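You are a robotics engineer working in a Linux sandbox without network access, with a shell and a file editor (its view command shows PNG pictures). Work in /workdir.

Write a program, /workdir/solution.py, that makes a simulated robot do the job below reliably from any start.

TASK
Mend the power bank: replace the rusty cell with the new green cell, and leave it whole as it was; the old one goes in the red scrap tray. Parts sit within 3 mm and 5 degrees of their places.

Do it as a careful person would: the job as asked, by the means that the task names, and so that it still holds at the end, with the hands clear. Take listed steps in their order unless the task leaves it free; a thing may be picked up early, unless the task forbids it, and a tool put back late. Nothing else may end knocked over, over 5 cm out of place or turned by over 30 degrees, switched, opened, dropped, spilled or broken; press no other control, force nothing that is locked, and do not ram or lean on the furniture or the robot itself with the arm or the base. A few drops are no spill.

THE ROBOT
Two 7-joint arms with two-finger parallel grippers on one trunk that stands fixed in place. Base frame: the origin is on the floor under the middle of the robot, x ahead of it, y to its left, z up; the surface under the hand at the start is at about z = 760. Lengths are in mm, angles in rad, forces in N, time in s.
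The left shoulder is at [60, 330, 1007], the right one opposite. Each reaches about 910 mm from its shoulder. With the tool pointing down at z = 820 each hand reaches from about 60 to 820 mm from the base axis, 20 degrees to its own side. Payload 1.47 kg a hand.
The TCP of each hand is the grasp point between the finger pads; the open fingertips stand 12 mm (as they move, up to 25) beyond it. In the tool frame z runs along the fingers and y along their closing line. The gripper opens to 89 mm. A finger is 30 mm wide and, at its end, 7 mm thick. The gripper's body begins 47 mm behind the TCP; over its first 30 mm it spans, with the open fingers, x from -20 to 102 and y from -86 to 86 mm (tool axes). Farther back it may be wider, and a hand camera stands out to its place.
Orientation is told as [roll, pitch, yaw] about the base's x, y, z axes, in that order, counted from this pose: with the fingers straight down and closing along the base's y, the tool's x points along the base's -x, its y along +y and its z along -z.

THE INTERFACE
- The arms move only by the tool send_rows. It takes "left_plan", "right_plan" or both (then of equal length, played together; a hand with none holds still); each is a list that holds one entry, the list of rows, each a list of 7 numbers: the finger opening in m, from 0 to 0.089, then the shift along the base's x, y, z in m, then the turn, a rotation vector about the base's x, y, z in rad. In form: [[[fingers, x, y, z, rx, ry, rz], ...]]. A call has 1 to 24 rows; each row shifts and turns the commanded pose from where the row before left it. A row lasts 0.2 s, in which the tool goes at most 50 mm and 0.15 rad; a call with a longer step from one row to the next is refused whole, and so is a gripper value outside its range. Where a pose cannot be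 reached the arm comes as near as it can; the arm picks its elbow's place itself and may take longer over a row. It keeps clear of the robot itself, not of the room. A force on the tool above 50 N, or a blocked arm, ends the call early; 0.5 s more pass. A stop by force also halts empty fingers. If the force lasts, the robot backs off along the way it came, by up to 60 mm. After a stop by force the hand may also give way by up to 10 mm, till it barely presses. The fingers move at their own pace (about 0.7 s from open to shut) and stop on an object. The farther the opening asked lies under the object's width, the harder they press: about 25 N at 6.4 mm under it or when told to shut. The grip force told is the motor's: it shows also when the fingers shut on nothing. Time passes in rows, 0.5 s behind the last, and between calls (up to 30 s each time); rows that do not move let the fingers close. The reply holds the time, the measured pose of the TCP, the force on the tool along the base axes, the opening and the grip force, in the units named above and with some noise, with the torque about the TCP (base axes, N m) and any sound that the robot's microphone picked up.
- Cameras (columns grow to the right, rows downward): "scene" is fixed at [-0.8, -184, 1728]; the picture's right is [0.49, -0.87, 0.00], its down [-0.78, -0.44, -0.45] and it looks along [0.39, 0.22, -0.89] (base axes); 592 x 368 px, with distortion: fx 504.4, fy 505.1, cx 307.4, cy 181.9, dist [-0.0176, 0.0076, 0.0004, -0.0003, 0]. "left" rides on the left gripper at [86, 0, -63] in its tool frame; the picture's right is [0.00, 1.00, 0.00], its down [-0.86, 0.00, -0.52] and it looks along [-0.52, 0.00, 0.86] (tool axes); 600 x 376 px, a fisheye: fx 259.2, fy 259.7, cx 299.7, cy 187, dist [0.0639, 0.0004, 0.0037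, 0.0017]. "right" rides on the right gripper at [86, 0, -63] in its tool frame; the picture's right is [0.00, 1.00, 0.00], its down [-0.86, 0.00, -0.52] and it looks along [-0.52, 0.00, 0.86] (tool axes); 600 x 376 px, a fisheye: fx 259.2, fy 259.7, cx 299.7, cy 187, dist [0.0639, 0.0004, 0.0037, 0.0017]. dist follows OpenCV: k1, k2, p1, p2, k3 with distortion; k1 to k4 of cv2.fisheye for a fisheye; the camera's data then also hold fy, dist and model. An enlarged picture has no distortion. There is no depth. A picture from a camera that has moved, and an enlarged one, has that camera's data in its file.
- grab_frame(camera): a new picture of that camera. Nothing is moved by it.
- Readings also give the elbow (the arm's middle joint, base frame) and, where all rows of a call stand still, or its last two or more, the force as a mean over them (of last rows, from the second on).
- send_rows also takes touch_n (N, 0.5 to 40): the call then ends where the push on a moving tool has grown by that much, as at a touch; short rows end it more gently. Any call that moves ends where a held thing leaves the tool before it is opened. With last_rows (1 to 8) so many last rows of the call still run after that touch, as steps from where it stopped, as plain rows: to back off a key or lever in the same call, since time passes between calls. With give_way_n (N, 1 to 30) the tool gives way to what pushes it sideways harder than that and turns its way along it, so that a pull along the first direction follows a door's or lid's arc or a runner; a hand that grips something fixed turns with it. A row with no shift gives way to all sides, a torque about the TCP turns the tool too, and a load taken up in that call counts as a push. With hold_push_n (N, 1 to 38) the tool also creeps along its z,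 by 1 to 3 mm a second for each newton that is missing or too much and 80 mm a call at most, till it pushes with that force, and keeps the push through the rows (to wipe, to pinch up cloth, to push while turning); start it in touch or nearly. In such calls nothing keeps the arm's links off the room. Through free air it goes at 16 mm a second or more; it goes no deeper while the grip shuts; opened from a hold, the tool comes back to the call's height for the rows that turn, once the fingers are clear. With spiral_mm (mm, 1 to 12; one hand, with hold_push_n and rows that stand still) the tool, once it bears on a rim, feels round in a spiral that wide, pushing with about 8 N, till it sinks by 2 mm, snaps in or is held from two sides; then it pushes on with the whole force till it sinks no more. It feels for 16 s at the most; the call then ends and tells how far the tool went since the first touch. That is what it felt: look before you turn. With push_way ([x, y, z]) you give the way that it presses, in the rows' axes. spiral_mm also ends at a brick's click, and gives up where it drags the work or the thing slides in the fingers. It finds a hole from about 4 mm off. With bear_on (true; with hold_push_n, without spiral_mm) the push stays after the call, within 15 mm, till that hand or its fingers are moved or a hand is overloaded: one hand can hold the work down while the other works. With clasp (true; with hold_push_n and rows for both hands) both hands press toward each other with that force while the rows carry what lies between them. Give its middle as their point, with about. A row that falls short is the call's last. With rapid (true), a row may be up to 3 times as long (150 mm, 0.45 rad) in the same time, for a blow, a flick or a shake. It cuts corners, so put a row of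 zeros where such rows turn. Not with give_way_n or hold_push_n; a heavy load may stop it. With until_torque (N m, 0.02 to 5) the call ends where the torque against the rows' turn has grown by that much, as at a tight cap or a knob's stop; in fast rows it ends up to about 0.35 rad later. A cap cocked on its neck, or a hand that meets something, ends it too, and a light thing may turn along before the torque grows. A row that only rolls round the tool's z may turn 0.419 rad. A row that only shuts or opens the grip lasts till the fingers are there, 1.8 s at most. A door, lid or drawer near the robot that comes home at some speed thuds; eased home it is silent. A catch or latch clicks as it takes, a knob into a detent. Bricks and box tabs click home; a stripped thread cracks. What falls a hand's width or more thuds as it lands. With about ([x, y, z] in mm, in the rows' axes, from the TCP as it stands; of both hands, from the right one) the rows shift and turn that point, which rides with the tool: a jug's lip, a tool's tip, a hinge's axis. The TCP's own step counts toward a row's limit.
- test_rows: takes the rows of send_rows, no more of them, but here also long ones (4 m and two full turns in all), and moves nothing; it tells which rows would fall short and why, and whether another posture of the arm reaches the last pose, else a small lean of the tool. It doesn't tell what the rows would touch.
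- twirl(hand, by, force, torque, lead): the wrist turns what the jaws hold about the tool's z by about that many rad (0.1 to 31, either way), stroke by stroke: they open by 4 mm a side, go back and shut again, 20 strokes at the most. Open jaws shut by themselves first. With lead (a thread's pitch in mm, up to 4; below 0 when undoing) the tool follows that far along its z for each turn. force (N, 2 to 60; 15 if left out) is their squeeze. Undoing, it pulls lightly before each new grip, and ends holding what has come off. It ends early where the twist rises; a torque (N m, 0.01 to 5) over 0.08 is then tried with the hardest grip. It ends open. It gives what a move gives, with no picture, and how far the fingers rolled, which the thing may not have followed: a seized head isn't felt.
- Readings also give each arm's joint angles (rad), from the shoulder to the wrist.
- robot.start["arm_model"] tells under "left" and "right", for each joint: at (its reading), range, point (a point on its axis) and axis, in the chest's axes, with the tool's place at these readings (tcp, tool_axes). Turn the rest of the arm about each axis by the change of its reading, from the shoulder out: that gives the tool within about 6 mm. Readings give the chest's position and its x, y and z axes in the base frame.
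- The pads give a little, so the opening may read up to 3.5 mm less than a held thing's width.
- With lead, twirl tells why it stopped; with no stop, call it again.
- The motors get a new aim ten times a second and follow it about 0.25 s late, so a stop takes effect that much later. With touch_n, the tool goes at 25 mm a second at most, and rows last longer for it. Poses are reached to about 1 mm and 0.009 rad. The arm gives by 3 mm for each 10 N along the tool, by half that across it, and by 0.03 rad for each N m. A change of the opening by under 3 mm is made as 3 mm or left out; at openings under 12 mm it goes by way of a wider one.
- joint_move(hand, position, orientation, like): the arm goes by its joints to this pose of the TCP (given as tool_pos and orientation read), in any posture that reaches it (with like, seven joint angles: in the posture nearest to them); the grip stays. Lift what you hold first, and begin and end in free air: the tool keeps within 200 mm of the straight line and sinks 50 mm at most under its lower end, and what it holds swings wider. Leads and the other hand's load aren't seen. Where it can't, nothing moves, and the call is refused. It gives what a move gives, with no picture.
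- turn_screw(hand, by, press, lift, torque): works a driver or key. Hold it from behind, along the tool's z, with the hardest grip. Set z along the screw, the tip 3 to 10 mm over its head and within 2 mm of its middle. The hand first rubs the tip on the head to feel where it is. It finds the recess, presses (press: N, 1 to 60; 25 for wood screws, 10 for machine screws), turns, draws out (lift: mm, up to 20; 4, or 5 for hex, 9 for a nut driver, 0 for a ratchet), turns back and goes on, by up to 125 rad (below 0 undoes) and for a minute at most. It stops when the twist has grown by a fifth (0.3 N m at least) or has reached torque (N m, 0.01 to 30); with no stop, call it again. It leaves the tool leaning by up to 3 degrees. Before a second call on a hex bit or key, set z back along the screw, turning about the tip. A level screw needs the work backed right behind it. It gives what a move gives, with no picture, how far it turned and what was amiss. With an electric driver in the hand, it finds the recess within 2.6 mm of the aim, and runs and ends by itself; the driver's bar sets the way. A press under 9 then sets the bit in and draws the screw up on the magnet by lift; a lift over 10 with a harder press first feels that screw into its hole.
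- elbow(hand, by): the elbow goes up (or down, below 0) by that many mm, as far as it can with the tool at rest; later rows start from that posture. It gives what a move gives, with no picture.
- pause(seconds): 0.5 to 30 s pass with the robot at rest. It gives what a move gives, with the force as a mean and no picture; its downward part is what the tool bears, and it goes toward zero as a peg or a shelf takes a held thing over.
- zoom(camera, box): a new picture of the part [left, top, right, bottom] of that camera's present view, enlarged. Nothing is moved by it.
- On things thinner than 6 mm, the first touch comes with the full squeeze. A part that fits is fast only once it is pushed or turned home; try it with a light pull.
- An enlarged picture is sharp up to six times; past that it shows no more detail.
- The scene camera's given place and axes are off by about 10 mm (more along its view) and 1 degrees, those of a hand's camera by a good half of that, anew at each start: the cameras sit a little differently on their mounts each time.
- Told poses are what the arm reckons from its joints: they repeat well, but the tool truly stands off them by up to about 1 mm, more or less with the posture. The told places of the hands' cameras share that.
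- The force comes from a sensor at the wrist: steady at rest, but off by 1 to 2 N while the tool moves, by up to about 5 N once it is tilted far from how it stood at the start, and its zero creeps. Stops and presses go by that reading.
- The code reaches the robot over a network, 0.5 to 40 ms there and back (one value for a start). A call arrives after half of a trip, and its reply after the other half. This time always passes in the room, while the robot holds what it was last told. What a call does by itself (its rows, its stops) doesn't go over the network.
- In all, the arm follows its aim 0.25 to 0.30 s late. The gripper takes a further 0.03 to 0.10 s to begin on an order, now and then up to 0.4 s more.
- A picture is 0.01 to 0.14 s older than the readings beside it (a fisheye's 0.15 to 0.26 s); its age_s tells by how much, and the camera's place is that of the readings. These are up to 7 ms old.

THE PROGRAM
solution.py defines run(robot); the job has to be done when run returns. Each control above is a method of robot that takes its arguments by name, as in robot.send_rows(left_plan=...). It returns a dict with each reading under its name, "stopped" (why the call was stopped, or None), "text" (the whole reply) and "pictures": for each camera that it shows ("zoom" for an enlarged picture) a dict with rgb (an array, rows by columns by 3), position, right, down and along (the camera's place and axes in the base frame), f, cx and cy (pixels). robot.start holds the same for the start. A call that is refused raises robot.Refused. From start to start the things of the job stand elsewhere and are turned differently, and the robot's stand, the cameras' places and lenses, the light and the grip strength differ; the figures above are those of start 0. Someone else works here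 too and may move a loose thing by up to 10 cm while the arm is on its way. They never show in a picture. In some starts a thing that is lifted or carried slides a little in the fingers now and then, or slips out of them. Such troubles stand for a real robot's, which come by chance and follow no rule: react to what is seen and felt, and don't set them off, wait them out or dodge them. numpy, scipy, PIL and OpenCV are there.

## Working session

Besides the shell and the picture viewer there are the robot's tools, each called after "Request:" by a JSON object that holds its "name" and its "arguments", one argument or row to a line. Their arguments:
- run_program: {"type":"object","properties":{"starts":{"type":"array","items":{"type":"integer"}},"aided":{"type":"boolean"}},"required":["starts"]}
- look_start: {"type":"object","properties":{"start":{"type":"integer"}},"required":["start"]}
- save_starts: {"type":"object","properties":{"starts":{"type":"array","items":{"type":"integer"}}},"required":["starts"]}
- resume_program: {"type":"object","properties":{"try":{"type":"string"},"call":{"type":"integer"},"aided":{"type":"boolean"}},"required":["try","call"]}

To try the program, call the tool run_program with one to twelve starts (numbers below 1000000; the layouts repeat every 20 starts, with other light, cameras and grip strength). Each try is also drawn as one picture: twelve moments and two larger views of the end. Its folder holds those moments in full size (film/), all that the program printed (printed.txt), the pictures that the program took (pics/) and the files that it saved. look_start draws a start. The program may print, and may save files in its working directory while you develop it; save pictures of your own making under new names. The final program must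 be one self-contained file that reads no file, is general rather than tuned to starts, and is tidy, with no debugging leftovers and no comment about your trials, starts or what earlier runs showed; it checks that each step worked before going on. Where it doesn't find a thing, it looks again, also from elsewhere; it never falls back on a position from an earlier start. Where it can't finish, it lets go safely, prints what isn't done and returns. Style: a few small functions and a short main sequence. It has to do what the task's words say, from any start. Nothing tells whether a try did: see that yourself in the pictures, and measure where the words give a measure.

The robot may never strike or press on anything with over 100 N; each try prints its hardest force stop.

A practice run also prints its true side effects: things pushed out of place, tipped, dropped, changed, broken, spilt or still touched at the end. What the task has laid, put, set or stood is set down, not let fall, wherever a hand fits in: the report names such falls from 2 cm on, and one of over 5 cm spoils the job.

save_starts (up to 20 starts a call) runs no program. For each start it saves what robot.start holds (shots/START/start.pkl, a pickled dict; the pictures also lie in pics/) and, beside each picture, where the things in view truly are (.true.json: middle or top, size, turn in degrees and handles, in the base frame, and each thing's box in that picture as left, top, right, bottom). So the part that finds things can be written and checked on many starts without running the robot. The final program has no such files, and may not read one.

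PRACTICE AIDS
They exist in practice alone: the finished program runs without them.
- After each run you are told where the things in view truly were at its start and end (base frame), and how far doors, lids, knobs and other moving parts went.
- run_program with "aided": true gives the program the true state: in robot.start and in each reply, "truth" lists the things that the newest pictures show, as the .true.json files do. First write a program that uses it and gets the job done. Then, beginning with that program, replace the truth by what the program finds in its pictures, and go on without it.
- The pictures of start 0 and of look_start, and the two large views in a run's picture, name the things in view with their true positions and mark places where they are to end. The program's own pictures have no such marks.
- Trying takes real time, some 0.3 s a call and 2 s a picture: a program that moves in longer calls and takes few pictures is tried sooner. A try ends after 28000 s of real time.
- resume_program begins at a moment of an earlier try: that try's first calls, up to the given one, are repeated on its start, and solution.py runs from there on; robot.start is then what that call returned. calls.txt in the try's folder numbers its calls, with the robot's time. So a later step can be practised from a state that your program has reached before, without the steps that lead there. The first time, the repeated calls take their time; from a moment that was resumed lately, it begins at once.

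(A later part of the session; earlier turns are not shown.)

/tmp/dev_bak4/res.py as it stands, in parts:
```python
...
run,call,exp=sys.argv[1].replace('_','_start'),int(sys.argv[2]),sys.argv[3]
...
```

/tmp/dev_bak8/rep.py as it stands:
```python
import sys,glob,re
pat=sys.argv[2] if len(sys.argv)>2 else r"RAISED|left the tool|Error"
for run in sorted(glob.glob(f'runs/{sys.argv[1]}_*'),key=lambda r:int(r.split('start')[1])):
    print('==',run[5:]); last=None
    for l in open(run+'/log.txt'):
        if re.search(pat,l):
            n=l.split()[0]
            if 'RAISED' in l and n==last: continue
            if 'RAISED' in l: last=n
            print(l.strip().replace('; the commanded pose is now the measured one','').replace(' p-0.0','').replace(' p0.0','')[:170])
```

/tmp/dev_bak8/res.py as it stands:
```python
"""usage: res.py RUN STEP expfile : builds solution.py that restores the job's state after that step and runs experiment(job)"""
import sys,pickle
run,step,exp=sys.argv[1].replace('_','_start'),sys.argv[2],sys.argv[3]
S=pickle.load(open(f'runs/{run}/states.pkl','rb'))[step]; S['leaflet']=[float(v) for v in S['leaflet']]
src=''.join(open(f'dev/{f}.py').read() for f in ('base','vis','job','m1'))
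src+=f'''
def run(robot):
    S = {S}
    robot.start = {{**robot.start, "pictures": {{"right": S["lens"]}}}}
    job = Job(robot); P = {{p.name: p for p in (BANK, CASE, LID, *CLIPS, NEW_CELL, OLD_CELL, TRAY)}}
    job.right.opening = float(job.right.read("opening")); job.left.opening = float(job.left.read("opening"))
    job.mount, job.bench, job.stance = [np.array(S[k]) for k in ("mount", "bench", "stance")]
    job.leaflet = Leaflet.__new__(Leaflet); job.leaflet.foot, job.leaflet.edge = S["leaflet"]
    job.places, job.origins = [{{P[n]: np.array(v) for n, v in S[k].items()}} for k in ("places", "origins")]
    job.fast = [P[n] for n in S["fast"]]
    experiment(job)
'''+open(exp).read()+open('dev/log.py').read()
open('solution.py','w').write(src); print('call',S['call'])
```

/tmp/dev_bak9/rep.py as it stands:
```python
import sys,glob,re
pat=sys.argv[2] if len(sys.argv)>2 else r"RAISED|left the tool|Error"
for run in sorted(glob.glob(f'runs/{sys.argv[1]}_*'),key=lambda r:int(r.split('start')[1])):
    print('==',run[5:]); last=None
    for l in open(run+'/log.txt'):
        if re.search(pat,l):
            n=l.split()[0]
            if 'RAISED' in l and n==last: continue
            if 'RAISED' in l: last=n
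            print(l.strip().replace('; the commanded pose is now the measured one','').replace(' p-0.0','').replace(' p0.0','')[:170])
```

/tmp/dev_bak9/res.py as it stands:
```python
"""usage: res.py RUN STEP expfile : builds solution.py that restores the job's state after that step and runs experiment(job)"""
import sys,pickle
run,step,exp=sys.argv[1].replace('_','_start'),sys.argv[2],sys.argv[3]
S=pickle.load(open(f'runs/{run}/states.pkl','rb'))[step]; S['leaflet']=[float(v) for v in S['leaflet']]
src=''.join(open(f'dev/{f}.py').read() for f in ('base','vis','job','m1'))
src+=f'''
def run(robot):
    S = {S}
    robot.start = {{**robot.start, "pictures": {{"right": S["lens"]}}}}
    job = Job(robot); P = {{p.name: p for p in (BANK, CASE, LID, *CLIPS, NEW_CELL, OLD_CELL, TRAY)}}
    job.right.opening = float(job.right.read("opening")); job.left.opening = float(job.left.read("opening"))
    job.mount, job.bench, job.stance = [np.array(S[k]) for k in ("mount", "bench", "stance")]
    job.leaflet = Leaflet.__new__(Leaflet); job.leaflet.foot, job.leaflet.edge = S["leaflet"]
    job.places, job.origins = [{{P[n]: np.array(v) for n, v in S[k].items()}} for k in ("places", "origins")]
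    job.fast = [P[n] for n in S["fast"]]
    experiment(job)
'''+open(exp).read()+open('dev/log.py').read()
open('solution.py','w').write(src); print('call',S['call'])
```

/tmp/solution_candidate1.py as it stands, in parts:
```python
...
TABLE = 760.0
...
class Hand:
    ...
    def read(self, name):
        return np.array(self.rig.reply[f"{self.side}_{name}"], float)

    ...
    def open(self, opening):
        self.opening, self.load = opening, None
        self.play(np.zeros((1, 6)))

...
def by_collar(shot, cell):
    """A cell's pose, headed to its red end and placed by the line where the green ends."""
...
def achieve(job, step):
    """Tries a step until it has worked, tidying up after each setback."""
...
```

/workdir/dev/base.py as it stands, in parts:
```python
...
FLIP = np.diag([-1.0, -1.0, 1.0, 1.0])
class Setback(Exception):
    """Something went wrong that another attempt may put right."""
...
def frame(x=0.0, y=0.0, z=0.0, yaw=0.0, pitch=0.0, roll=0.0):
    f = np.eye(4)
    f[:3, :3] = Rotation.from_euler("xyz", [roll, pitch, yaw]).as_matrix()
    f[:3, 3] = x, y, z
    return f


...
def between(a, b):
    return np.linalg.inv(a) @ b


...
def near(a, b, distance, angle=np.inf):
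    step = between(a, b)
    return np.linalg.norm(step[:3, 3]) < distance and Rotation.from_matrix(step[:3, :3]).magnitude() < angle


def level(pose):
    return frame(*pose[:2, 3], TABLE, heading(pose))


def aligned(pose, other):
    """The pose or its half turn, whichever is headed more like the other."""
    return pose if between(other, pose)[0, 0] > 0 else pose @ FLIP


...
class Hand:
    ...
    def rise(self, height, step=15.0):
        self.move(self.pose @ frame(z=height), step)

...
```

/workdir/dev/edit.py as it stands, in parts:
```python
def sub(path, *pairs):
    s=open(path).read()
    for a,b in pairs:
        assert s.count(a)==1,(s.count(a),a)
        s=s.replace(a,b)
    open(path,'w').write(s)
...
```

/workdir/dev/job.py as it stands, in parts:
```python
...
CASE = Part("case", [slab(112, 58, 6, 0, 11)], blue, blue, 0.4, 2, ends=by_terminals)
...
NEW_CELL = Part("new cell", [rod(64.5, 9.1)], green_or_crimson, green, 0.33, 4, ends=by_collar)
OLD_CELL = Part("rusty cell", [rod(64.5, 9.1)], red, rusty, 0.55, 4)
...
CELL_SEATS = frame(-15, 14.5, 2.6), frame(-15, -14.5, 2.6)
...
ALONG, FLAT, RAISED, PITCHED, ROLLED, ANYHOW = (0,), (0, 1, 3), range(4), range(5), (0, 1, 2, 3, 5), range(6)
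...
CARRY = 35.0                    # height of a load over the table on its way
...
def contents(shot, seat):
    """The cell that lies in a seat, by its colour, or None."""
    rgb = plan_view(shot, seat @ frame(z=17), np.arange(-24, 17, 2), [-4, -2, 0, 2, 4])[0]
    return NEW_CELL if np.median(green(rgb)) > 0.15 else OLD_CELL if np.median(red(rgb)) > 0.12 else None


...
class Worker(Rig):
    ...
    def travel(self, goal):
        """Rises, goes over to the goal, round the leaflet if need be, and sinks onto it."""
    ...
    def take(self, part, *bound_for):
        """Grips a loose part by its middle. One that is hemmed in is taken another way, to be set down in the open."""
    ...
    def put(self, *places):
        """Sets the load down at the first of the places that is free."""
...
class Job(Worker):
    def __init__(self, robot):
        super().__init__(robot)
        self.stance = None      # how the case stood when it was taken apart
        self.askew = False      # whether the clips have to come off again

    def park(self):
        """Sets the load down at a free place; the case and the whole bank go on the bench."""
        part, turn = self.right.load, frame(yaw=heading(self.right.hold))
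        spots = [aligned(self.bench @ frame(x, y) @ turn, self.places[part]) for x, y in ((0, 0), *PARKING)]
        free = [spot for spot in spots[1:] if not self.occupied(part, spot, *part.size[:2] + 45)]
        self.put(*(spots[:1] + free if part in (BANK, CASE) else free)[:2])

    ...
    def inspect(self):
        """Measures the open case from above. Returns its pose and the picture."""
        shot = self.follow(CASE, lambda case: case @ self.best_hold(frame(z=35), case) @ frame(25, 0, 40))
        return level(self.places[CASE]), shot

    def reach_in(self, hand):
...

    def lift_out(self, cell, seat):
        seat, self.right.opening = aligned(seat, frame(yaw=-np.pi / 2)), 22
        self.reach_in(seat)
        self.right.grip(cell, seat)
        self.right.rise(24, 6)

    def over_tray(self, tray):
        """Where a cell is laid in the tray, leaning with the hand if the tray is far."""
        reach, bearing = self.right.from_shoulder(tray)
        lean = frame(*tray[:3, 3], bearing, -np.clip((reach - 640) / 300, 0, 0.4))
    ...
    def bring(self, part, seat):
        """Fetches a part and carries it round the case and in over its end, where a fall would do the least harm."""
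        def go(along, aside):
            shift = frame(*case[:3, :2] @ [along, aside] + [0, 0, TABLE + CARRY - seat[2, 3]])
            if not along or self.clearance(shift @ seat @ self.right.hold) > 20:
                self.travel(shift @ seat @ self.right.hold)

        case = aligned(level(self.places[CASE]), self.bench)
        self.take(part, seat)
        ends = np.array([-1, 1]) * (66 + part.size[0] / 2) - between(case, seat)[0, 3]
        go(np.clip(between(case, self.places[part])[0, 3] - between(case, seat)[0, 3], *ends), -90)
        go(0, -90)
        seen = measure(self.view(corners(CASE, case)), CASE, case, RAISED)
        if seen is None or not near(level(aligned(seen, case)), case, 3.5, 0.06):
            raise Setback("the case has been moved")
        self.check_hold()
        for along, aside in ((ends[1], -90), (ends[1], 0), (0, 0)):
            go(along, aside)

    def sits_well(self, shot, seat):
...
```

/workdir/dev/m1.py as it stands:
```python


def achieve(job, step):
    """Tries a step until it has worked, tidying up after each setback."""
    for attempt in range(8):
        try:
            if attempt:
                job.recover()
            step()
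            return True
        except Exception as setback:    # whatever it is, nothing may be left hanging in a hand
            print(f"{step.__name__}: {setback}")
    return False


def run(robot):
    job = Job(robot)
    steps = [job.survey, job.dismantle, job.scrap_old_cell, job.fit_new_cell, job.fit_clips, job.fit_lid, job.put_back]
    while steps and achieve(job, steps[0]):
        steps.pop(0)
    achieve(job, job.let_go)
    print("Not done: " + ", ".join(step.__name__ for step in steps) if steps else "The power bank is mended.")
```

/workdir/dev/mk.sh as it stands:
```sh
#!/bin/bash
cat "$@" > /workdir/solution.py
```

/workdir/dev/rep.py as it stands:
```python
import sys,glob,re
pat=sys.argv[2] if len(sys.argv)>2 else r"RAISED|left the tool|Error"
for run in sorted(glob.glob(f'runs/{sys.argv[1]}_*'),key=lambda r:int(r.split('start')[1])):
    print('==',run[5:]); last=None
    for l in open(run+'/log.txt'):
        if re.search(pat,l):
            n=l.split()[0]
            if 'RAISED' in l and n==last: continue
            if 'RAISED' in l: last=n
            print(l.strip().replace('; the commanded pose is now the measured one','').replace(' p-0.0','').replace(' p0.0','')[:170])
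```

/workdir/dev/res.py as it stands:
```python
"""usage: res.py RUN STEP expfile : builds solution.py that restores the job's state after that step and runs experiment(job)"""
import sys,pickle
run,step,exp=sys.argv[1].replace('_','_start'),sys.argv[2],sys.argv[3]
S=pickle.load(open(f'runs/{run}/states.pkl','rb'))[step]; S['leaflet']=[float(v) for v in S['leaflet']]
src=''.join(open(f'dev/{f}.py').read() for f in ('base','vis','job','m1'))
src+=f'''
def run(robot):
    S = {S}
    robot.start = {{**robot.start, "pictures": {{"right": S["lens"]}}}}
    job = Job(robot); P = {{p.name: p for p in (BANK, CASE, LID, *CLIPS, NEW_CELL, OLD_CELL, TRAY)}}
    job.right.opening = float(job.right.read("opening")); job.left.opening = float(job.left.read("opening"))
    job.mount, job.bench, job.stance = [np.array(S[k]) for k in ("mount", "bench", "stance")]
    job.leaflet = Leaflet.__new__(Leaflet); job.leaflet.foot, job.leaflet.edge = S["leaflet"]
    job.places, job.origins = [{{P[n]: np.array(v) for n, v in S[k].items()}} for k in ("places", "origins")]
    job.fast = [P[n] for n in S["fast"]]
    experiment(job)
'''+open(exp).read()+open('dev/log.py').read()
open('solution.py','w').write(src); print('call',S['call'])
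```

Request:
{"name": "run_program", "arguments": {
  "starts": [100,101,102,103,104,105,106,107,108,109],
  "aided": false
}}

```text
start 100: the program ran to its end; ended at 459 s after 348 calls; force stops 0; side effects: none; picture: runs/061_start100/film.png
truly, at the start (base frame, mm): power bank case middle [395.0, -225.0, 773.0], turned -19.0 degrees; green cell middle [511.0, -167.0, 769.0], turned 2.0 degrees; power bank lid middle [395.0, -225.0, 780.0], turned -19.0 degrees; red scrap tray top [311.0, 131.0, 764.0], turned -95.0 degrees; leaflet middle [486.0, 161.0, 893.0], turned -89.0 degrees; cell rest middle [334.0, -17.0, 766.0], turned -68.0 degrees; warming plate middle [685.0, 50.0, 794.0], turned 90.0 degrees; red scrap tray middle [311.0, 131.0, 772.0], turned -95.0 degrees; suction cup middle [650.0, -210.0, 781.0], turned 90.0 degrees; warming plate cord middle [672.0, 255.0, 767.0]
truly, at the end (base frame, mm): power bank case middle [395.0, -224.0, 773.0], turned -19.0 degrees; green cell middle [376.0, -233.0, 772.0], turned -19.0 degrees; power bank lid middle [395.0, -224.0, 780.0], turned -19.0 degrees; rusty cell middle [310.0, 117.0, 773.0], turned -95.0 degrees; red scrap tray top [311.0, 131.0, 764.0], turned -95.0 degrees; cell rest middle [334.0, -17.0, 766.0], turned -68.0 degrees; suction cup middle [650.0, -210.0, 781.0], turned 90.0 degrees; red scrap tray middle [311.0, 131.0, 772.0], turned -95.0 degrees; leaflet middle [486.0, 161.0, 893.0], turned -89.0 degrees; warming plate middle [685.0, 50.0, 794.0], turned 90.0 degrees
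truly, parts that move: screwdriver swivel cap turns from 0 (shut) to 360 (open) degrees: -0 at the start, -0 to -0 on the way, -0 at the end
The power bank is mended.

start 101: the program ran to its end; ended at 542 s after 425 calls; force stops 0; side effects: none; picture: runs/061_start101/film.png
truly, at the start (base frame, mm): power bank case middle [448.0, -148.0, 773.0], turned -114.0 degrees; green cell middle [416.0, -38.0, 769.0], turned -133.0 degrees; power bank lid middle [448.0, -148.0, 780.0], turned -114.0 degrees; red scrap tray top [367.0, 242.0, 764.0], turned -95.0 degrees; leaflet middle [537.0, 265.0, 893.0], turned -90.0 degrees; cell rest middle [363.0, 57.0, 766.0], turned -83.0 degrees; warming plate middle [735.0, 150.0, 794.0], turned 90.0 degrees; red scrap tray middle [367.0, 242.0, 772.0], turned -95.0 degrees; suction cup middle [700.0, -110.0, 781.0], turned 90.0 degrees
truly, at the end (base frame, mm): power bank case middle [447.0, -148.0, 773.0], turned -114.0 degrees; green cell middle [440.0, -129.0, 772.0], turned -115.0 degrees; power bank lid middle [447.0, -148.0, 780.0], turned -114.0 degrees; rusty cell middle [366.0, 231.0, 773.0], turned -94.0 degrees; red scrap tray top [367.0, 242.0, 764.0], turned -95.0 degrees; cell rest middle [363.0, 57.0, 766.0], turned -83.0 degrees; suction cup middle [700.0, -110.0, 781.0], turned 90.0 degrees; leaflet middle [537.0, 265.0, 893.0], turned -90.0 degrees; red scrap tray middle [367.0, 242.0, 772.0], turned -95.0 degrees; warming plate middle [735.0, 150.0, 794.0], turned 90.0 degrees
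truly, parts that move: screwdriver swivel cap turns from 0 (shut) to 360 (open) degrees: -0 at the start, -0 to -0 on the way, -0 at the end
fit_clips: the middle clip did not snap home
The power bank is mended.

start 102: the program ran to its end; ended at 463 s after 345 calls; force stops 0; side effects: none; picture: runs/061_start102/film.png
truly, at the start (base frame, mm): power bank case middle [462.0, -157.0, 773.0], turned -93.0 degrees; green cell middle [572.0, -263.0, 769.0], turned -76.0 degrees; power bank lid middle [462.0, -157.0, 780.0], turned -93.0 degrees; red scrap tray top [414.0, 172.0, 764.0], turned -78.0 degrees; leaflet middle [604.0, 190.0, 893.0], turned -90.0 degrees; red scrap tray middle [414.0, 172.0, 772.0], turned -78.0 degrees; cell rest middle [457.0, -8.0, 766.0], turned -98.0 degrees; warming plate middle [785.0, 100.0, 794.0], turned 90.0 degrees; suction cup middle [750.0, -160.0, 781.0], turned 90.0 degrees; warming plate cord middle [772.0, 305.0, 767.0]
truly, at the end (base frame, mm): power bank case middle [463.0, -157.0, 773.0], turned -93.0 degrees; green cell middle [449.0, -141.0, 772.0], turned -93.0 degrees; power bank lid middle [463.0, -157.0, 780.0], turned -93.0 degrees; rusty cell middle [417.0, 158.0, 773.0], turned -76.0 degrees; red scrap tray top [414.0, 172.0, 764.0], turned -78.0 degrees; cell rest middle [457.0, -8.0, 766.0], turned -98.0 degrees; suction cup middle [750.0, -160.0, 781.0], turned 90.0 degrees; red scrap tray middle [414.0, 172.0, 772.0], turned -78.0 degrees; leaflet middle [604.0, 190.0, 893.0], turned -90.0 degrees; warming plate middle [785.0, 100.0, 794.0], turned 90.0 degrees
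truly, parts that move: screwdriver swivel cap turns from 0 (shut) to 360 (open) degrees: -0 at the start, -0 to -0 on the way, -0 at the end
The power bank is mended.

start 103: the program ran to its end; ended at 452 s after 354 calls; force stops 0; side effects: none; picture: runs/061_start103/film.png
truly, at the start (base frame, mm): power bank case middle [375.0, -283.0, 773.0], turned -42.0 degrees; green cell middle [272.0, -99.0, 769.0], turned -128.0 degrees; power bank lid middle [375.0, -283.0, 780.0], turned -42.0 degrees; red scrap tray top [327.0, 80.0, 764.0], turned -90.0 degrees; leaflet middle [484.0, 90.0, 893.0], turned -90.0 degrees; cell rest middle [335.0, -69.0, 766.0], turned -103.0 degrees; red scrap tray middle [327.0, 80.0, 772.0], turned -90.0 degrees; warming plate middle [685.0, 0.0, 794.0], turned 90.0 degrees; suction cup middle [650.0, -260.0, 781.0], turned 90.0 degrees; magnifying glass middle [845.0, -90.0, 769.0], turned 98.0 degrees
truly, at the end (base frame, mm): power bank case middle [375.0, -284.0, 773.0], turned -42.0 degrees; green cell middle [355.0, -285.0, 772.0], turned -41.0 degrees; power bank lid middle [375.0, -284.0, 780.0], turned -42.0 degrees; rusty cell middle [328.0, 68.0, 773.0], turned -89.0 degrees; red scrap tray top [327.0, 80.0, 764.0], turned -90.0 degrees; cell rest middle [335.0, -69.0, 766.0], turned -103.0 degrees; suction cup middle [650.0, -260.0, 781.0], turned 90.0 degrees; leaflet middle [484.0, 90.0, 893.0], turned -90.0 degrees; red scrap tray middle [327.0, 80.0, 772.0], turned -90.0 degrees; warming plate middle [685.0, 0.0, 794.0], turned 90.0 degrees
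truly, parts that move: screwdriver swivel cap turns from 0 (shut) to 360 (open) degrees: -0 at the start, -0 to -0 on the way, -0 at the end
The power bank is mended.

start 104: the program ran to its end; ended at 451 s after 351 calls; force stops 0; side effects: none; picture: runs/061_start104/film.png
truly, at the start (base frame, mm): power bank case middle [513.0, -93.0, 773.0], turned -108.0 degrees; green cell middle [694.0, -102.0, 769.0], turned -147.0 degrees; power bank lid middle [513.0, -93.0, 780.0], turned -108.0 degrees; red scrap tray top [477.0, 270.0, 764.0], turned -93.0 degrees; leaflet middle [644.0, 233.0, 893.0], turned -89.0 degrees; red scrap tray middle [477.0, 270.0, 772.0], turned -93.0 degrees; cell rest middle [448.0, 118.0, 766.0], turned -105.0 degrees; warming plate middle [835.0, 150.0, 794.0], turned 90.0 degrees; warming plate cord middle [822.0, 355.0, 767.0]
truly, at the end (base frame, mm): power bank case middle [514.0, -93.0, 773.0], turned -109.0 degrees; green cell middle [505.0, -74.0, 772.0], turned -109.0 degrees; power bank lid middle [514.0, -93.0, 780.0], turned -109.0 degrees; rusty cell middle [480.0, 253.0, 773.0], turned -93.0 degrees; red scrap tray top [477.0, 270.0, 764.0], turned -93.0 degrees; cell rest middle [448.0, 118.0, 766.0], turned -105.0 degrees; suction cup middle [800.0, -110.0, 781.0], turned 90.0 degrees; leaflet middle [644.0, 233.0, 893.0], turned -89.0 degrees; red scrap tray middle [477.0, 270.0, 772.0], turned -93.0 degrees; warming plate middle [835.0, 150.0, 794.0], turned 90.0 degrees
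truly, parts that move: screwdriver swivel cap turns from 0 (shut) to 360 (open) degrees: -0 at the start, -0 to -0 on the way, -0 at the end
The power bank is mended.

start 105: the program ran to its end; ended at 438 s after 357 calls; force stops 0; side effects: none; picture: runs/061_start105/film.png
truly, at the start (base frame, mm): power bank case middle [553.0, -263.0, 773.0], turned -42.0 degrees; green cell middle [418.0, -257.0, 769.0], turned -131.0 degrees; power bank lid middle [553.0, -263.0, 780.0], turned -42.0 degrees; red scrap tray top [356.0, 139.0, 764.0], turned -86.0 degrees; leaflet middle [552.0, 138.0, 893.0], turned -91.0 degrees; cell rest middle [375.0, -56.0, 766.0], turned -55.0 degrees; red scrap tray middle [356.0, 139.0, 772.0], turned -86.0 degrees; warming plate middle [735.0, 50.0, 794.0], turned 90.0 degrees; suction cup middle [700.0, -210.0, 781.0], turned 90.0 degrees
truly, at the end (base frame, mm): power bank case middle [553.0, -263.0, 773.0], turned -42.0 degrees; green cell middle [533.0, -265.0, 772.0], turned -42.0 degrees; power bank lid middle [553.0, -263.0, 780.0], turned -42.0 degrees; rusty cell middle [359.0, 126.0, 773.0], turned -87.0 degrees; red scrap tray top [357.0, 139.0, 764.0], turned -86.0 degrees; suction cup middle [700.0, -210.0, 781.0], turned 90.0 degrees; cell rest middle [375.0, -56.0, 766.0], turned -55.0 degrees; warming plate middle [735.0, 50.0, 794.0], turned 90.0 degrees; leaflet middle [552.0, 138.0, 893.0], turned -91.0 degrees; magnifying glass middle [895.0, -40.0, 769.0], turned 98.0 degrees
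truly, parts that move: screwdriver swivel cap turns from 0 (shut) to 360 (open) degrees: -0 at the start, -0 to -0 on the way, -0 at the end
The power bank is mended.

start 106: the program ran to its end; ended at 456 s after 349 calls; force stops 0; side effects: none; picture: runs/061_start106/film.png
truly, at the start (base frame, mm): power bank case middle [493.0, -203.0, 773.0], turned -68.0 degrees; green cell middle [389.0, -94.0, 769.0], turned 59.0 degrees; power bank lid middle [493.0, -203.0, 780.0], turned -68.0 degrees; red scrap tray top [363.0, 255.0, 764.0], turned -82.0 degrees; leaflet middle [540.0, 178.0, 893.0], turned -89.0 degrees; cell rest middle [369.0, 18.0, 766.0], turned -121.0 degrees; red scrap tray middle [363.0, 255.0, 772.0], turned -82.0 degrees; suction cup middle [700.0, -110.0, 781.0], turned 90.0 degrees; warming plate middle [735.0, 150.0, 794.0], turned 90.0 degrees
truly, at the end (base frame, mm): power bank case middle [493.0, -204.0, 773.0], turned -68.0 degrees; green cell middle [474.0, -196.0, 772.0], turned -68.0 degrees; power bank lid middle [493.0, -204.0, 780.0], turned -68.0 degrees; rusty cell middle [364.0, 243.0, 773.0], turned -81.0 degrees; red scrap tray top [364.0, 256.0, 764.0], turned -82.0 degrees; suction cup middle [700.0, -110.0, 781.0], turned 90.0 degrees; cell rest middle [369.0, 18.0, 766.0], turned -121.0 degrees; leaflet middle [540.0, 178.0, 893.0], turned -89.0 degrees; red scrap tray middle [364.0, 256.0, 772.0], turned -82.0 degrees; warming plate middle [735.0, 150.0, 794.0], turned 90.0 degrees
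truly, parts that move: screwdriver swivel cap turns from 0 (shut) to 360 (open) degrees: -0 at the start, -0 to -0 on the way, -0 at the end
The power bank is mended.

start 107: the program ran to its end; ended at 701 s after 552 calls; force stops 0; side effects: none; picture: runs/061_start107/film.png
truly, at the start (base frame, mm): power bank case middle [423.0, -142.0, 773.0], turned -143.0 degrees; green cell middle [566.0, -229.0, 769.0], turned -112.0 degrees; power bank lid middle [423.0, -142.0, 780.0], turned -143.0 degrees; red scrap tray top [412.0, 166.0, 764.0], turned -101.0 degrees; leaflet middle [584.0, 151.0, 893.0], turned -90.0 degrees; red scrap tray middle [412.0, 166.0, 772.0], turned -101.0 degrees; cell rest middle [420.0, -9.0, 766.0], turned -102.0 degrees
truly, at the end (base frame, mm): power bank case middle [424.0, -142.0, 773.0], turned -143.0 degrees; green cell middle [426.0, -121.0, 772.0], turned -143.0 degrees; power bank lid middle [424.0, -142.0, 780.0], turned -143.0 degrees; rusty cell middle [409.0, 153.0, 773.0], turned 80.0 degrees; red scrap tray top [413.0, 166.0, 764.0], turned -101.0 degrees; cell rest middle [420.0, -9.0, 766.0], turned -102.0 degrees; leaflet middle [584.0, 151.0, 893.0], turned -90.0 degrees; red scrap tray middle [413.0, 166.0, 772.0], turned -101.0 degrees; suction cup middle [750.0, -210.0, 781.0], turned 90.0 degrees; warming plate middle [785.0, 50.0, 794.0], turned 90.0 degrees
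truly, parts that move: screwdriver swivel cap turns from 0 (shut) to 360 (open) degrees: -0 at the start, -0 to -0 on the way, -0 at the end
dismantle: the middle clip slipped out of the fingers
scrap_old_cell: the rusty cell slipped out of the fingers
scrap_old_cell: the rusty cell slipped out of the fingers
fit_clips: the end clip does not find its seat
fit_lid: the lid slipped out of the fingers
The power bank is mended.

start 108: the program ran to its end; ended at 478 s after 370 calls; force stops 0; side effects: none; picture: runs/061_start108/film.png
truly, at the start (base frame, mm): power bank case middle [533.0, -227.0, 773.0], turned -81.0 degrees; green cell middle [457.0, -116.0, 769.0], turned -29.0 degrees; power bank lid middle [533.0, -227.0, 780.0], turned -81.0 degrees; red scrap tray top [454.0, 129.0, 764.0], turned -90.0 degrees; red scrap tray middle [454.0, 129.0, 772.0], turned -90.0 degrees; cell rest middle [439.0, -23.0, 766.0], turned -81.0 degrees; leaflet middle [645.0, 109.0, 893.0], turned -89.0 degrees; warming plate middle [835.0, 50.0, 794.0], turned 90.0 degrees
truly, at the end (base frame, mm): power bank case middle [533.0, -228.0, 773.0], turned -81.0 degrees; green cell middle [516.0, -216.0, 772.0], turned -81.0 degrees; power bank lid middle [533.0, -228.0, 780.0], turned -81.0 degrees; rusty cell middle [454.0, 117.0, 773.0], turned -90.0 degrees; red scrap tray top [455.0, 130.0, 764.0], turned -90.0 degrees; cell rest middle [439.0, -23.0, 766.0], turned -81.0 degrees; suction cup middle [800.0, -210.0, 781.0], turned 90.0 degrees; leaflet middle [645.0, 109.0, 893.0], turned -89.0 degrees; red scrap tray middle [455.0, 130.0, 772.0], turned -90.0 degrees; warming plate middle [835.0, 50.0, 794.0], turned 90.0 degrees
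truly, parts that move: screwdriver swivel cap turns from 0 (shut) to 360 (open) degrees: -0 at the start, -0 to -0 on the way, -0 at the end
The power bank is mended.

start 109: the program ran to its end; ended at 872 s after 469 calls; force stops 0; side effects: bank cell a on the floor; picture: runs/061_start109/film.png
truly, at the start (base frame, mm): power bank case middle [327.0, -242.0, 773.0], turned -88.0 degrees; green cell middle [518.0, -328.0, 769.0], turned 44.0 degrees; power bank lid middle [327.0, -242.0, 780.0], turned -88.0 degrees; red scrap tray top [324.0, 88.0, 764.0], turned -87.0 degrees; leaflet middle [495.0, 111.0, 893.0], turned -88.0 degrees; cell rest middle [339.0, -74.0, 766.0], turned -114.0 degrees; red scrap tray middle [324.0, 88.0, 772.0], turned -87.0 degrees; warming plate middle [685.0, 0.0, 794.0], turned 90.0 degrees
truly, at the end (base frame, mm): power bank case middle [330.0, -344.0, 773.0], turned -90.0 degrees; green cell middle [95.0, -279.0, 9.0], turned 62.0 degrees; green cell middle [345.0, -330.0, 772.0], turned -90.0 degrees; cell clip middle [426.0, -465.0, 763.0], turned -90.0 degrees; cell clip middle [426.0, -544.0, 763.0], turned -90.0 degrees; power bank lid middle [331.0, -504.0, 770.0], turned -90.0 degrees; rusty cell middle [323.0, 76.0, 773.0], turned -88.0 degrees; red scrap tray top [324.0, 89.0, 764.0], turned -87.0 degrees
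truly, parts that move: screwdriver swivel cap turns from 0 (shut) to 360 (open) degrees: -0 at the start, -0 to -0 on the way, -0 at the end
fit_new_cell: the new cell slipped out of the fingers
fit_new_cell: the new cell is nowhere to be seen
fit_new_cell: the new cell is nowhere to be seen
fit_new_cell: the new cell is nowhere to be seen
fit_new_cell: the new cell is nowhere to be seen
fit_new_cell: the new cell is nowhere to be seen
fit_new_cell: the new cell is nowhere to be seen
fit_new_cell: the new cell is nowhere to be seen
Not done: fit_new_cell, fit_clips, fit_lid, put_back
```

```bash
cd /workdir
ls runs/061_start109 | head; head -3 runs/061_start109/calls.txt | cut -c1-300; grep -n -i "left the tool\|slip\|thud" runs/061_start109/calls.txt | head -5 | cut -c1-300; sed -n 160,200p runs/061_start109/calls.txt | cut -c1-170
```

```text
calls.txt
film
film.png
pics
printed.txt
solution.py
1 1.2 s send_rows
2 4.9 s send_rows
3 5.7 s send_rows
160 251.5 s send_rows
161 251.6 s zoom
162 253.6 s send_rows
163 254.3 s send_rows
164 255.3 s send_rows
165 255.3 s zoom
166 257.9 s send_rows
167 258.7 s send_rows
168 259.4 s send_rows
169 260.2 s send_rows
170 261.0 s send_rows
171 261.7 s send_rows
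172 263.7 s send_rows
173 264.6 s send_rows
174 265.6 s send_rows
175 271.0 s send_rows
176 272.6 s send_rows
177 273.3 s send_rows
178 274.1 s send_rows
179 275.0 s send_rows
180 275.1 s zoom
181 276.1 s send_rows
182 276.2 s zoom
183 277.8 s send_rows
184 279.1 s send_rows
185 280.2 s send_rows
186 285.4 s send_rows
187 286.2 s send_rows
188 287.1 s send_rows
189 287.1 s zoom
190 288.7 s send_rows
191 291.6 s send_rows
192 292.6 s send_rows
193 292.6 s zoom
194 293.7 s send_rows
195 293.7 s grab_frame
196 296.1 s send_rows
197 296.1 s zoom
198 303.4 s send_rows
199 304.4 s send_rows
200 304.4 s grab_frame
```

View /workdir/runs/061_start109/film.png

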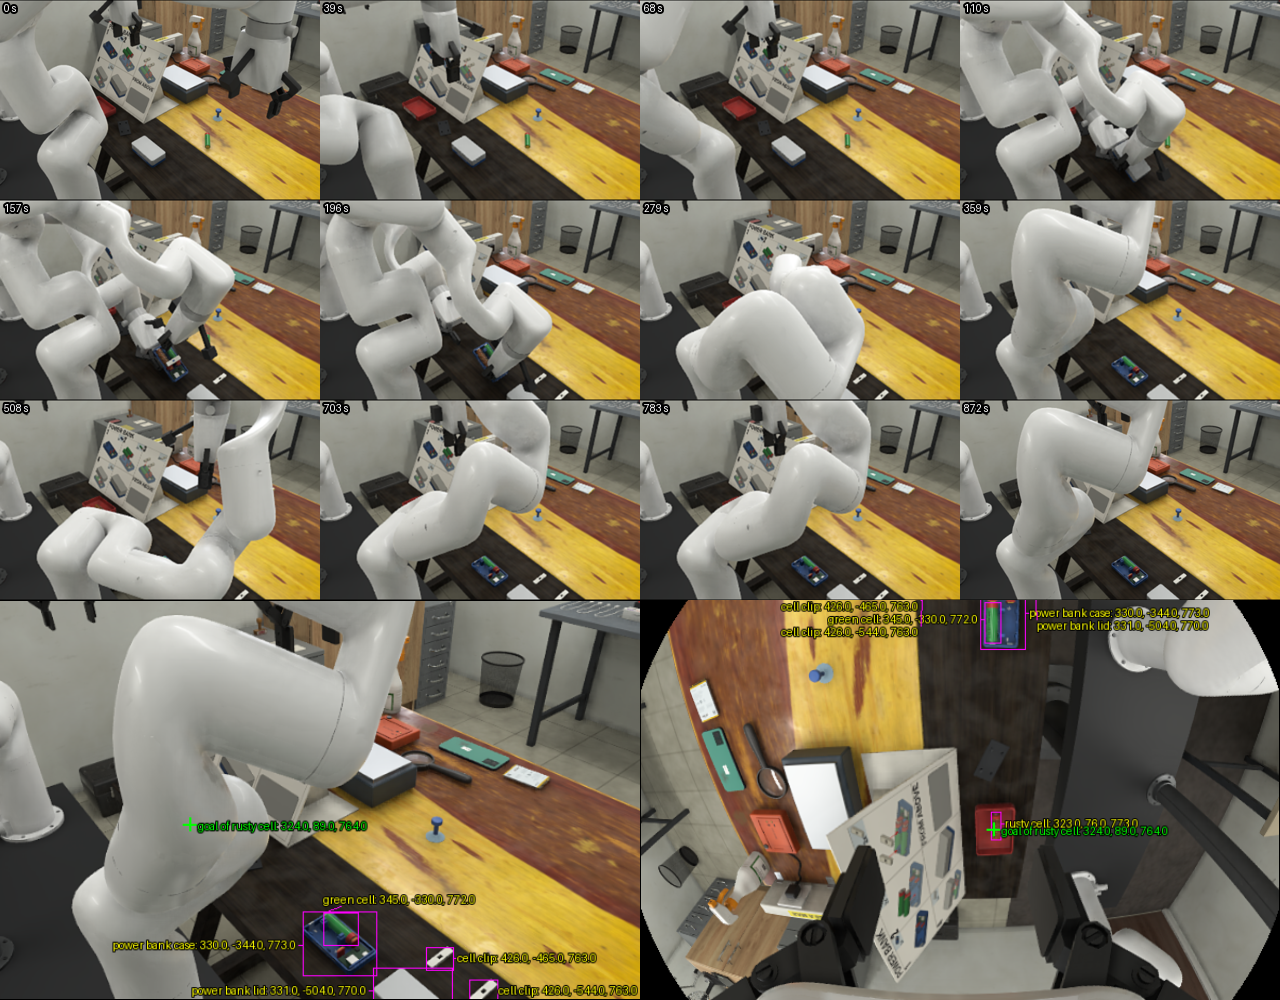

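```bash
cd /workdir && python - <<'E'
import glob,re,numpy as np
for f in sorted(glob.glob('runs/0[3-6]*/log.txt')):
    L=open(f).read().splitlines(); last=None; case=None; seen=set()
    for i,l in enumerate(L):
        m=re.search(r'truth .*case \[(\S+) (\S+)',l)
        if m: case=np.array(m.groups(),float)
        m=re.match(r'#(\d+) .*RAISED the (new|rusty) cell slipped',l)
        if m and m[1] not in seen:
            seen.add(m[1]); key='green' if m[2]=='new' else 'rusty'
            prev=' '.join(L[max(0,i-3):i+1])
            at=re.findall(r'CHAOS drops \w+ cell \((\S+) (\S+)',prev); forced=bool(at)
            if not at: at=re.findall(r'reply \S+ \[.*?\] \[(\S+), (\S+),',prev)
            if not at: continue
            at=np.array(at[-1],float); end=None
            for l2 in L[i:i+60]:
                if ' truth ' in l2:
                    c=[np.array(x,float) for x in re.findall(key+r' \[(\S+) (\S+) (\S+)\]',l2)]
                    c=[x for x in c if key=='rusty' or x[2]!=772]
                    if c: end=c[0]; break
            print(f[5:-8],m[2],'forced' if forced else 'natural','at-case',(at-case).round() if case is not None else None,'moved',None if end is None else (end[:2]-at).round(),None if end is None else end[2])
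E
ls dev/*.py | tr '\n' ' '
```

```text
033_start22 rusty natural at-case [-14.  17.] moved [ 1. -2.] 772.0
033_start22 new natural at-case [77. 16.] moved [21. -9.] 769.0
036_start40 new natural at-case [187. 126.] moved [ 2. -5.] 769.0
036_start43 new natural at-case [ 24. 117.] moved [-9. 37.] 769.0
037_start45 rusty natural at-case [-15.  15.] moved [-1. -1.] 772.0
038_start45 new natural at-case [60. 50.] moved [-14.  32.] 769.0
038_start47 new natural at-case [143. 117.] moved [ 20. -11.] 769.0
039_start52 new natural at-case [ 4. 14.] moved [419.  18.] 769.0
039_start53 new natural at-case [  2. 203.] moved [  2. -53.] 769.0
040_start0 rusty forced at-case [-14.  15.] moved [-0. -1.] 772.0
040_start0 new forced at-case [58. 15.] moved [ 3. -0.] 769.0
040_start10 rusty forced at-case [-15.  53.] moved [ 1. 19.] 779.0
040_start10 rusty forced at-case [-12.  69.] moved [0. 0.] 779.0
040_start10 rusty forced at-case [-14.  67.] moved [-166.   23.] 9.0
040_start4 rusty forced at-case [-15.  15.] moved [0. 1.] 772.0
040_start4 new forced at-case [ 3. 14.] moved [-1. -0.] 795.0
040_start4 new forced at-case [20. 14.] moved [164.  -7.] 769.0
040_start8 new forced at-case [ -7. 192.] moved [-1.  2.] 769.0
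041_start3 new natural at-case [ 98. -18.] moved [-11.  -4.] 769.0
041_start3 new natural at-case [76. 17.] moved [ 2. -8.] 769.0
051_start63 new natural at-case [75. 16.] moved [-6. 29.] 769.0
051_start64 new natural at-case [213. 119.] moved [1. 0.] 769.0
051_start71 new natural at-case [74. 85.] moved [ -1. -31.] 769.0
052_start74 new forced at-case [-13.  64.] moved [-150.   -8.] 9.0
052_start75 new forced at-case [76. 32.] moved [ 0. -2.] 769.0
052_start75 new forced at-case [76. 30.] moved [12. -7.] 769.0
052_start75 new natural at-case [87. 23.] moved [ 1. -3.] 769.0
052_start76 new natural at-case [75. 28.] moved [-3. 34.] 769.0
052_start77 new forced at-case [-16.  48.] moved [ 3. 20.] 780.0
052_start78 rusty natural at-case [ -6. 466.] moved [6. 6.] 784.0
052_start78 new forced at-case [76. 31.] moved [-4.  1.] 769.0
052_start78 new forced at-case [72. 32.] moved [3. 1.] 769.0
052_start78 new forced at-case [75. 33.] moved [-3.  7.] 769.0
052_start79 new natural at-case [ 90. -21.] moved [1. 1.] 769.0
052_start79 new forced at-case [74. -2.] moved [2. 1.] 769.0
055_start82 rusty forced at-case [-23. 522.] moved [-2. -0.] 773.0
055_start84 rusty forced at-case [-10. 382.] moved [25. -0.] 769.0
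056_start81 rusty forced at-case [ -9. 367.] moved [ 8. 27.] 783.0
056_start82 rusty forced at-case [-25. 522.] moved [-2.  1.] 773.0
056_start84 new natural at-case [76. 16.] moved [ 1. 34.] 769.0
056_start85 rusty forced at-case [-16.  15.] moved [ 2. -0.] 772.0
057_start81 rusty forced at-case [ -2. 414.] moved [-2. -2.] 773.0
057_start82 rusty forced at-case [-26. 521.] moved [2. 1.] 783.0
057_start86 rusty natural at-case [-12.  95.] moved [ -4. -68.] 780.0
057_start88 rusty forced at-case [-18. 283.] moved [78. 12.] 769.0
059_start97 rusty natural at-case [-15. 260.] moved [  2. -41.] 769.0
dev/base.py dev/caseerr.py dev/chaos.py dev/chaos2.py dev/e1.py dev/e2.py dev/e3.py dev/e4.py dev/e5.py dev/e6.py dev/e7.py dev/e8.py dev/e9.py dev/e_lid.py dev/edit.py dev/faces.py dev/job.py dev/lib.py dev/log.py dev/m1.py dev/m2.py dev/ov.py dev/rep.py dev/res.py dev/seg.py dev/slips.py dev/story.py dev/t0.py dev/t1.py dev/t2.py dev/t3.py dev/t4.py dev/t5.py dev/tcase.py dev/tcell.py dev/tfalse.py dev/thand.py dev/thand2.py dev/tin.py dev/tseat.py dev/vis.py dev/x1.py dev/x2.py dev/x3.py dev/x4.py dev/x5.py dev/x6.py dev/x7.py dev/x8.py 
```

```bash
cd /workdir && for f in runs/05[1-9]*/log.txt runs/060*/log.txt; do grep -m2 "contents" $f | awk '{printf "%s ", $3} END {print ""}'; done | sort | uniq -c; python - <<'E'
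exec(open('dev/edit.py').read())
sub(J,
('''        self.stance = None      # how the case stood when it was taken apart
''','''        self.stance = None      # how the bank would stand if it were whole: the case's pose or its half turn
        self.way = None         # which of the two, once the case's terminals have been seen
'''),
('''        return level(self.places[CASE]), shot
''','''        case = level(self.places[CASE])
        if self.way is None:
            self.way = between(case, aligned(case, self.stance))
        self.stance = case @ self.way
        return case, shot

    def turn_case(self):
        """Has the rusty cell's side face away from the table's edge, since a cell that falls there rolls outward."""
        for _ in range(3):
            case, shot = self.inspect()
            goal = self.bench @ FLIP if contents(shot, case @ CELL_SEATS[0]) is OLD_CELL else self.bench
            if near(case, goal, 40, 0.3):
                return
            self.take(CASE, goal)
            self.put(goal)
        raise Setback("the case is not turned yet")
'''),
('''    def lift_out(self, cell, seat):
''','''    def lift_out(self, cell, seat):
        """Takes a cell out over the case's far side, and on round its end."""
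'''),
('''        self.right.rise(24, 6)
''','''        self.right.rise(24, 6)
        lifted = self.right.pose
        for x, y in ((40, 0), (40, 100), (-20, 130)):
            self.travel(frame(x, y) @ lifted)
'''),
('''        """Fetches a part and carries it round the case and in over its end, where a fall would do the least harm."""''',
 '''        """Fetches a part and carries it round the case, and in from where a fall would do the least harm."""'''),
('''        for along, aside in ((ends[1], -90), (ends[1], 0), (0, 0)):
            go(along, aside)
''','''        if part is not NEW_CELL:
            go(ends[1], -90)
            go(ends[1], 0)
        go(0, 0)
'''),
)
sub('dev/m1.py',('''    steps = [job.survey, job.dismantle, job.scrap_old_cell, job.fit_new_cell, job.fit_clips, job.fit_lid, job.put_back]
''','''    steps = [job.survey, job.dismantle, job.turn_case, job.scrap_old_cell, job.fit_new_cell, job.fit_clips, job.fit_lid,
             job.put_back]
'''))
E
echo 'traced(Job, "turn_case")' >> dev/log.py
awk 'length>120' dev/job.py dev/m1.py; dev/mk.sh dev/base.py dev/vis.py dev/job.py dev/m1.py dev/log.py; python -c "import solution"; rm -f log.txt
```

```text
     12 
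     48 new rusty 
```

Request:
{"name": "run_program", "arguments": {
  "starts": [9,18],
  "aided": true
}}

```text
start 9: the program ran to its end; ended at 662 s after 511 calls; force stops 0; side effects: none; picture: runs/062_start9/film.png
truly, at the start (base frame, mm): power bank case middle [327.0, -242.0, 773.0], turned -88.0 degrees; green cell middle [518.0, -328.0, 769.0], turned 44.0 degrees; power bank lid middle [327.0, -242.0, 780.0], turned -88.0 degrees; red scrap tray top [324.0, 89.0, 764.0], turned -87.0 degrees; leaflet middle [495.0, 111.0, 893.0], turned -88.0 degrees; cell rest middle [339.0, -74.0, 766.0], turned -114.0 degrees; red scrap tray middle [324.0, 89.0, 772.0], turned -87.0 degrees; suction cup middle [650.0, -260.0, 781.0], turned 90.0 degrees; warming plate middle [685.0, 0.0, 794.0], turned 90.0 degrees
truly, at the end (base frame, mm): power bank case middle [328.0, -241.0, 773.0], turned -89.0 degrees; green cell middle [313.0, -226.0, 772.0], turned -88.0 degrees; power bank lid middle [328.0, -241.0, 780.0], turned -89.0 degrees; rusty cell middle [325.0, 77.0, 773.0], turned 94.0 degrees; red scrap tray top [324.0, 90.0, 764.0], turned -87.0 degrees; cell rest middle [339.0, -74.0, 766.0], turned -114.0 degrees; suction cup middle [650.0, -260.0, 781.0], turned 90.0 degrees; red scrap tray middle [324.0, 90.0, 772.0], turned -87.0 degrees; leaflet middle [495.0, 111.0, 893.0], turned -88.0 degrees
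truly, parts that move: screwdriver swivel cap turns from 0 (shut) to 360 (open) degrees: -0 at the start, -0 to -0 on the way, -0 at the end
dismantle: the middle clip slipped out of the fingers
scrap_old_cell: the rusty cell slipped out of the fingers
fit_clips: the middle clip did not snap home
The power bank is mended.

start 18: the program ran to its end; ended at 611 s after 474 calls; force stops 0; side effects: none; picture: runs/062_start18/film.png
truly, at the start (base frame, mm): power bank case middle [599.0, -92.0, 773.0], turned -89.0 degrees; green cell middle [497.0, 122.0, 769.0], turned 143.0 degrees; power bank lid middle [599.0, -92.0, 780.0], turned -89.0 degrees; red scrap tray top [487.0, 275.0, 764.0], turned -101.0 degrees; cell rest middle [481.0, 40.0, 766.0], turned -112.0 degrees; leaflet middle [654.0, 240.0, 893.0], turned -90.0 degrees; red scrap tray middle [487.0, 275.0, 772.0], turned -101.0 degrees; suction cup middle [800.0, -110.0, 781.0], turned 90.0 degrees
truly, at the end (base frame, mm): power bank case middle [600.0, -92.0, 773.0], turned -89.0 degrees; green cell middle [585.0, -76.0, 772.0], turned -89.0 degrees; power bank lid middle [600.0, -92.0, 780.0], turned -89.0 degrees; rusty cell middle [490.0, 257.0, 773.0], turned 76.0 degrees; red scrap tray top [487.0, 275.0, 764.0], turned -101.0 degrees; cell rest middle [481.0, 40.0, 766.0], turned -112.0 degrees; suction cup middle [800.0, -110.0, 781.0], turned 90.0 degrees; leaflet middle [654.0, 240.0, 893.0], turned -90.0 degrees; warming plate middle [835.0, 150.0, 794.0], turned 90.0 degrees; red scrap tray middle [487.0, 275.0, 772.0], turned -101.0 degrees
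truly, parts that move: screwdriver swivel cap turns from 0 (shut) to 360 (open) degrees: -0 at the start, -0 to -0 on the way, -0 at the end
turn_case: the case slipped out of the fingers
fit_lid: the lid slipped out of the fingers
fit_lid: the lid was hemmed in
The power bank is mended.
```

```bash
cd /workdir && python dev/rep.py 062 'RAISED|turn_case' | cut -c1-150; cat > dev/e_roll.py <<'E'
def experiment(job):
    def fetch():
        case, shot = job.inspect()
        seat = case @ CELL_SEATS[1]
        if contents(shot, seat) is NEW_CELL and near(by_collar(shot, seat), seat, 3.5, 1):
            job.lift_out(NEW_CELL, seat); job.park()
        job.take(NEW_CELL, seat)
        job.seat = seat
    for aside in OFFSETS:
        if not achieve(job, fetch): return
        seat = job.seat
        try:
            for a in (90, aside):
                job.travel(frame(a, 0, TABLE + CARRY - seat[2, 3]) @ seat @ job.right.hold)
        except Setback:
            continue
        job.right.open(24); job.call("pause", seconds=4)
        job.places[NEW_CELL] = level(job.places[NEW_CELL])
        job.right.rise(150)
        seen = [t["centre"] for cam in ("scene", "right") for t in job.call("grab_frame", camera=cam)["truth"] if "green" in t["name"]]
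        print("aside", aside, {tuple(np.round(np.array(c) - seat[:3, 3]).astype(int).tolist()) for c in seen})
OFFSETS = (6, 10, 24, 20, 16, 13)
E
python dev/res.py 062_9 scrap_old_cell dev/e_roll.py; sed -i 's/    job.fast = \[P/    job.way = None; job.fast = [P/' dev/res.py; python -c "import solution"; rm -f log.txt
```

```text
== 062_start9
#106 travel [(427.0 -541.9 793.5 y90.0)] RAISED the middle clip slipped out of the fingers
#181 turn_case [] -> None
#195 travel [(386.2 -355.7 819.3 y-89.7)] RAISED the rusty cell slipped out of the fingers
#331 press_home [middle clip] RAISED the middle clip did not snap home
== 062_start18
#144 travel [(492.5 -209.7 795.0 y-90.0)] RAISED the case slipped out of the fingers
#172 turn_case [] -> None
#369 bring [lid (493.6 -207.1 770.0 y-90.0)] RAISED the lid slipped out of the fingers
#407 take [lid (493.4 -207.3 770.0 y-90.0)] RAISED the lid was hemmed in
call 232
```

Request:
{"name": "resume_program", "arguments": {
  "try": "062_start9",
  "call": 232,
  "aided": true
}}

```text
start 9: the program ran to its end; ended at 704 s after 264 calls; force stops 0; side effects: none; picture: runs/063_start9/film.png
truly, at the start (base frame, mm): power bank case middle [327.0, -242.0, 773.0], turned -88.0 degrees; green cell middle [518.0, -328.0, 769.0], turned 44.0 degrees; power bank lid middle [327.0, -242.0, 780.0], turned -88.0 degrees; red scrap tray top [324.0, 89.0, 764.0], turned -87.0 degrees; leaflet middle [495.0, 111.0, 893.0], turned -88.0 degrees; cell rest middle [339.0, -74.0, 766.0], turned -114.0 degrees; red scrap tray middle [324.0, 89.0, 772.0], turned -87.0 degrees; suction cup middle [650.0, -260.0, 781.0], turned 90.0 degrees; warming plate middle [685.0, 0.0, 794.0], turned 90.0 degrees
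truly, at the end (base frame, mm): power bank case middle [329.0, -342.0, 773.0], turned 91.0 degrees; green cell middle [781.0, -337.0, 769.0], turned 92.0 degrees; green cell middle [315.0, -357.0, 772.0], turned 91.0 degrees; cell clip middle [482.0, -502.0, 763.0], turned -79.0 degrees; cell clip middle [427.0, -541.0, 763.0], turned -90.0 degrees; power bank lid middle [332.0, -500.0, 770.0], turned -89.0 degrees; rusty cell middle [325.0, 77.0, 773.0], turned 94.0 degrees; red scrap tray top [324.0, 90.0, 764.0], turned -87.0 degrees; cell rest middle [339.0, -74.0, 766.0], turned -114.0 degrees; suction cup middle [650.0, -260.0, 781.0], turned 90.0 degrees
truly, parts that move: screwdriver swivel cap turns from 0 (shut) to 360 (open) degrees: -0 at the start, -0 to -0 on the way, -0 at the end
aside 6 {(-28, 0, 9), (1, -1, 9)}
fetch: the new cell slipped out of the fingers
aside 10 {(-30, -1, 9), (-1, 0, 9)}
aside 24 {(-29, -2, 9), (112, 10, 6)}
fetch: the new cell was hemmed in
fetch: the new cell slipped out of the fingers
aside 16 {(335, 7, 6), (-28, 0, 9)}
aside 13 {(-27, 0, 9), (439, 20, 6)}
```

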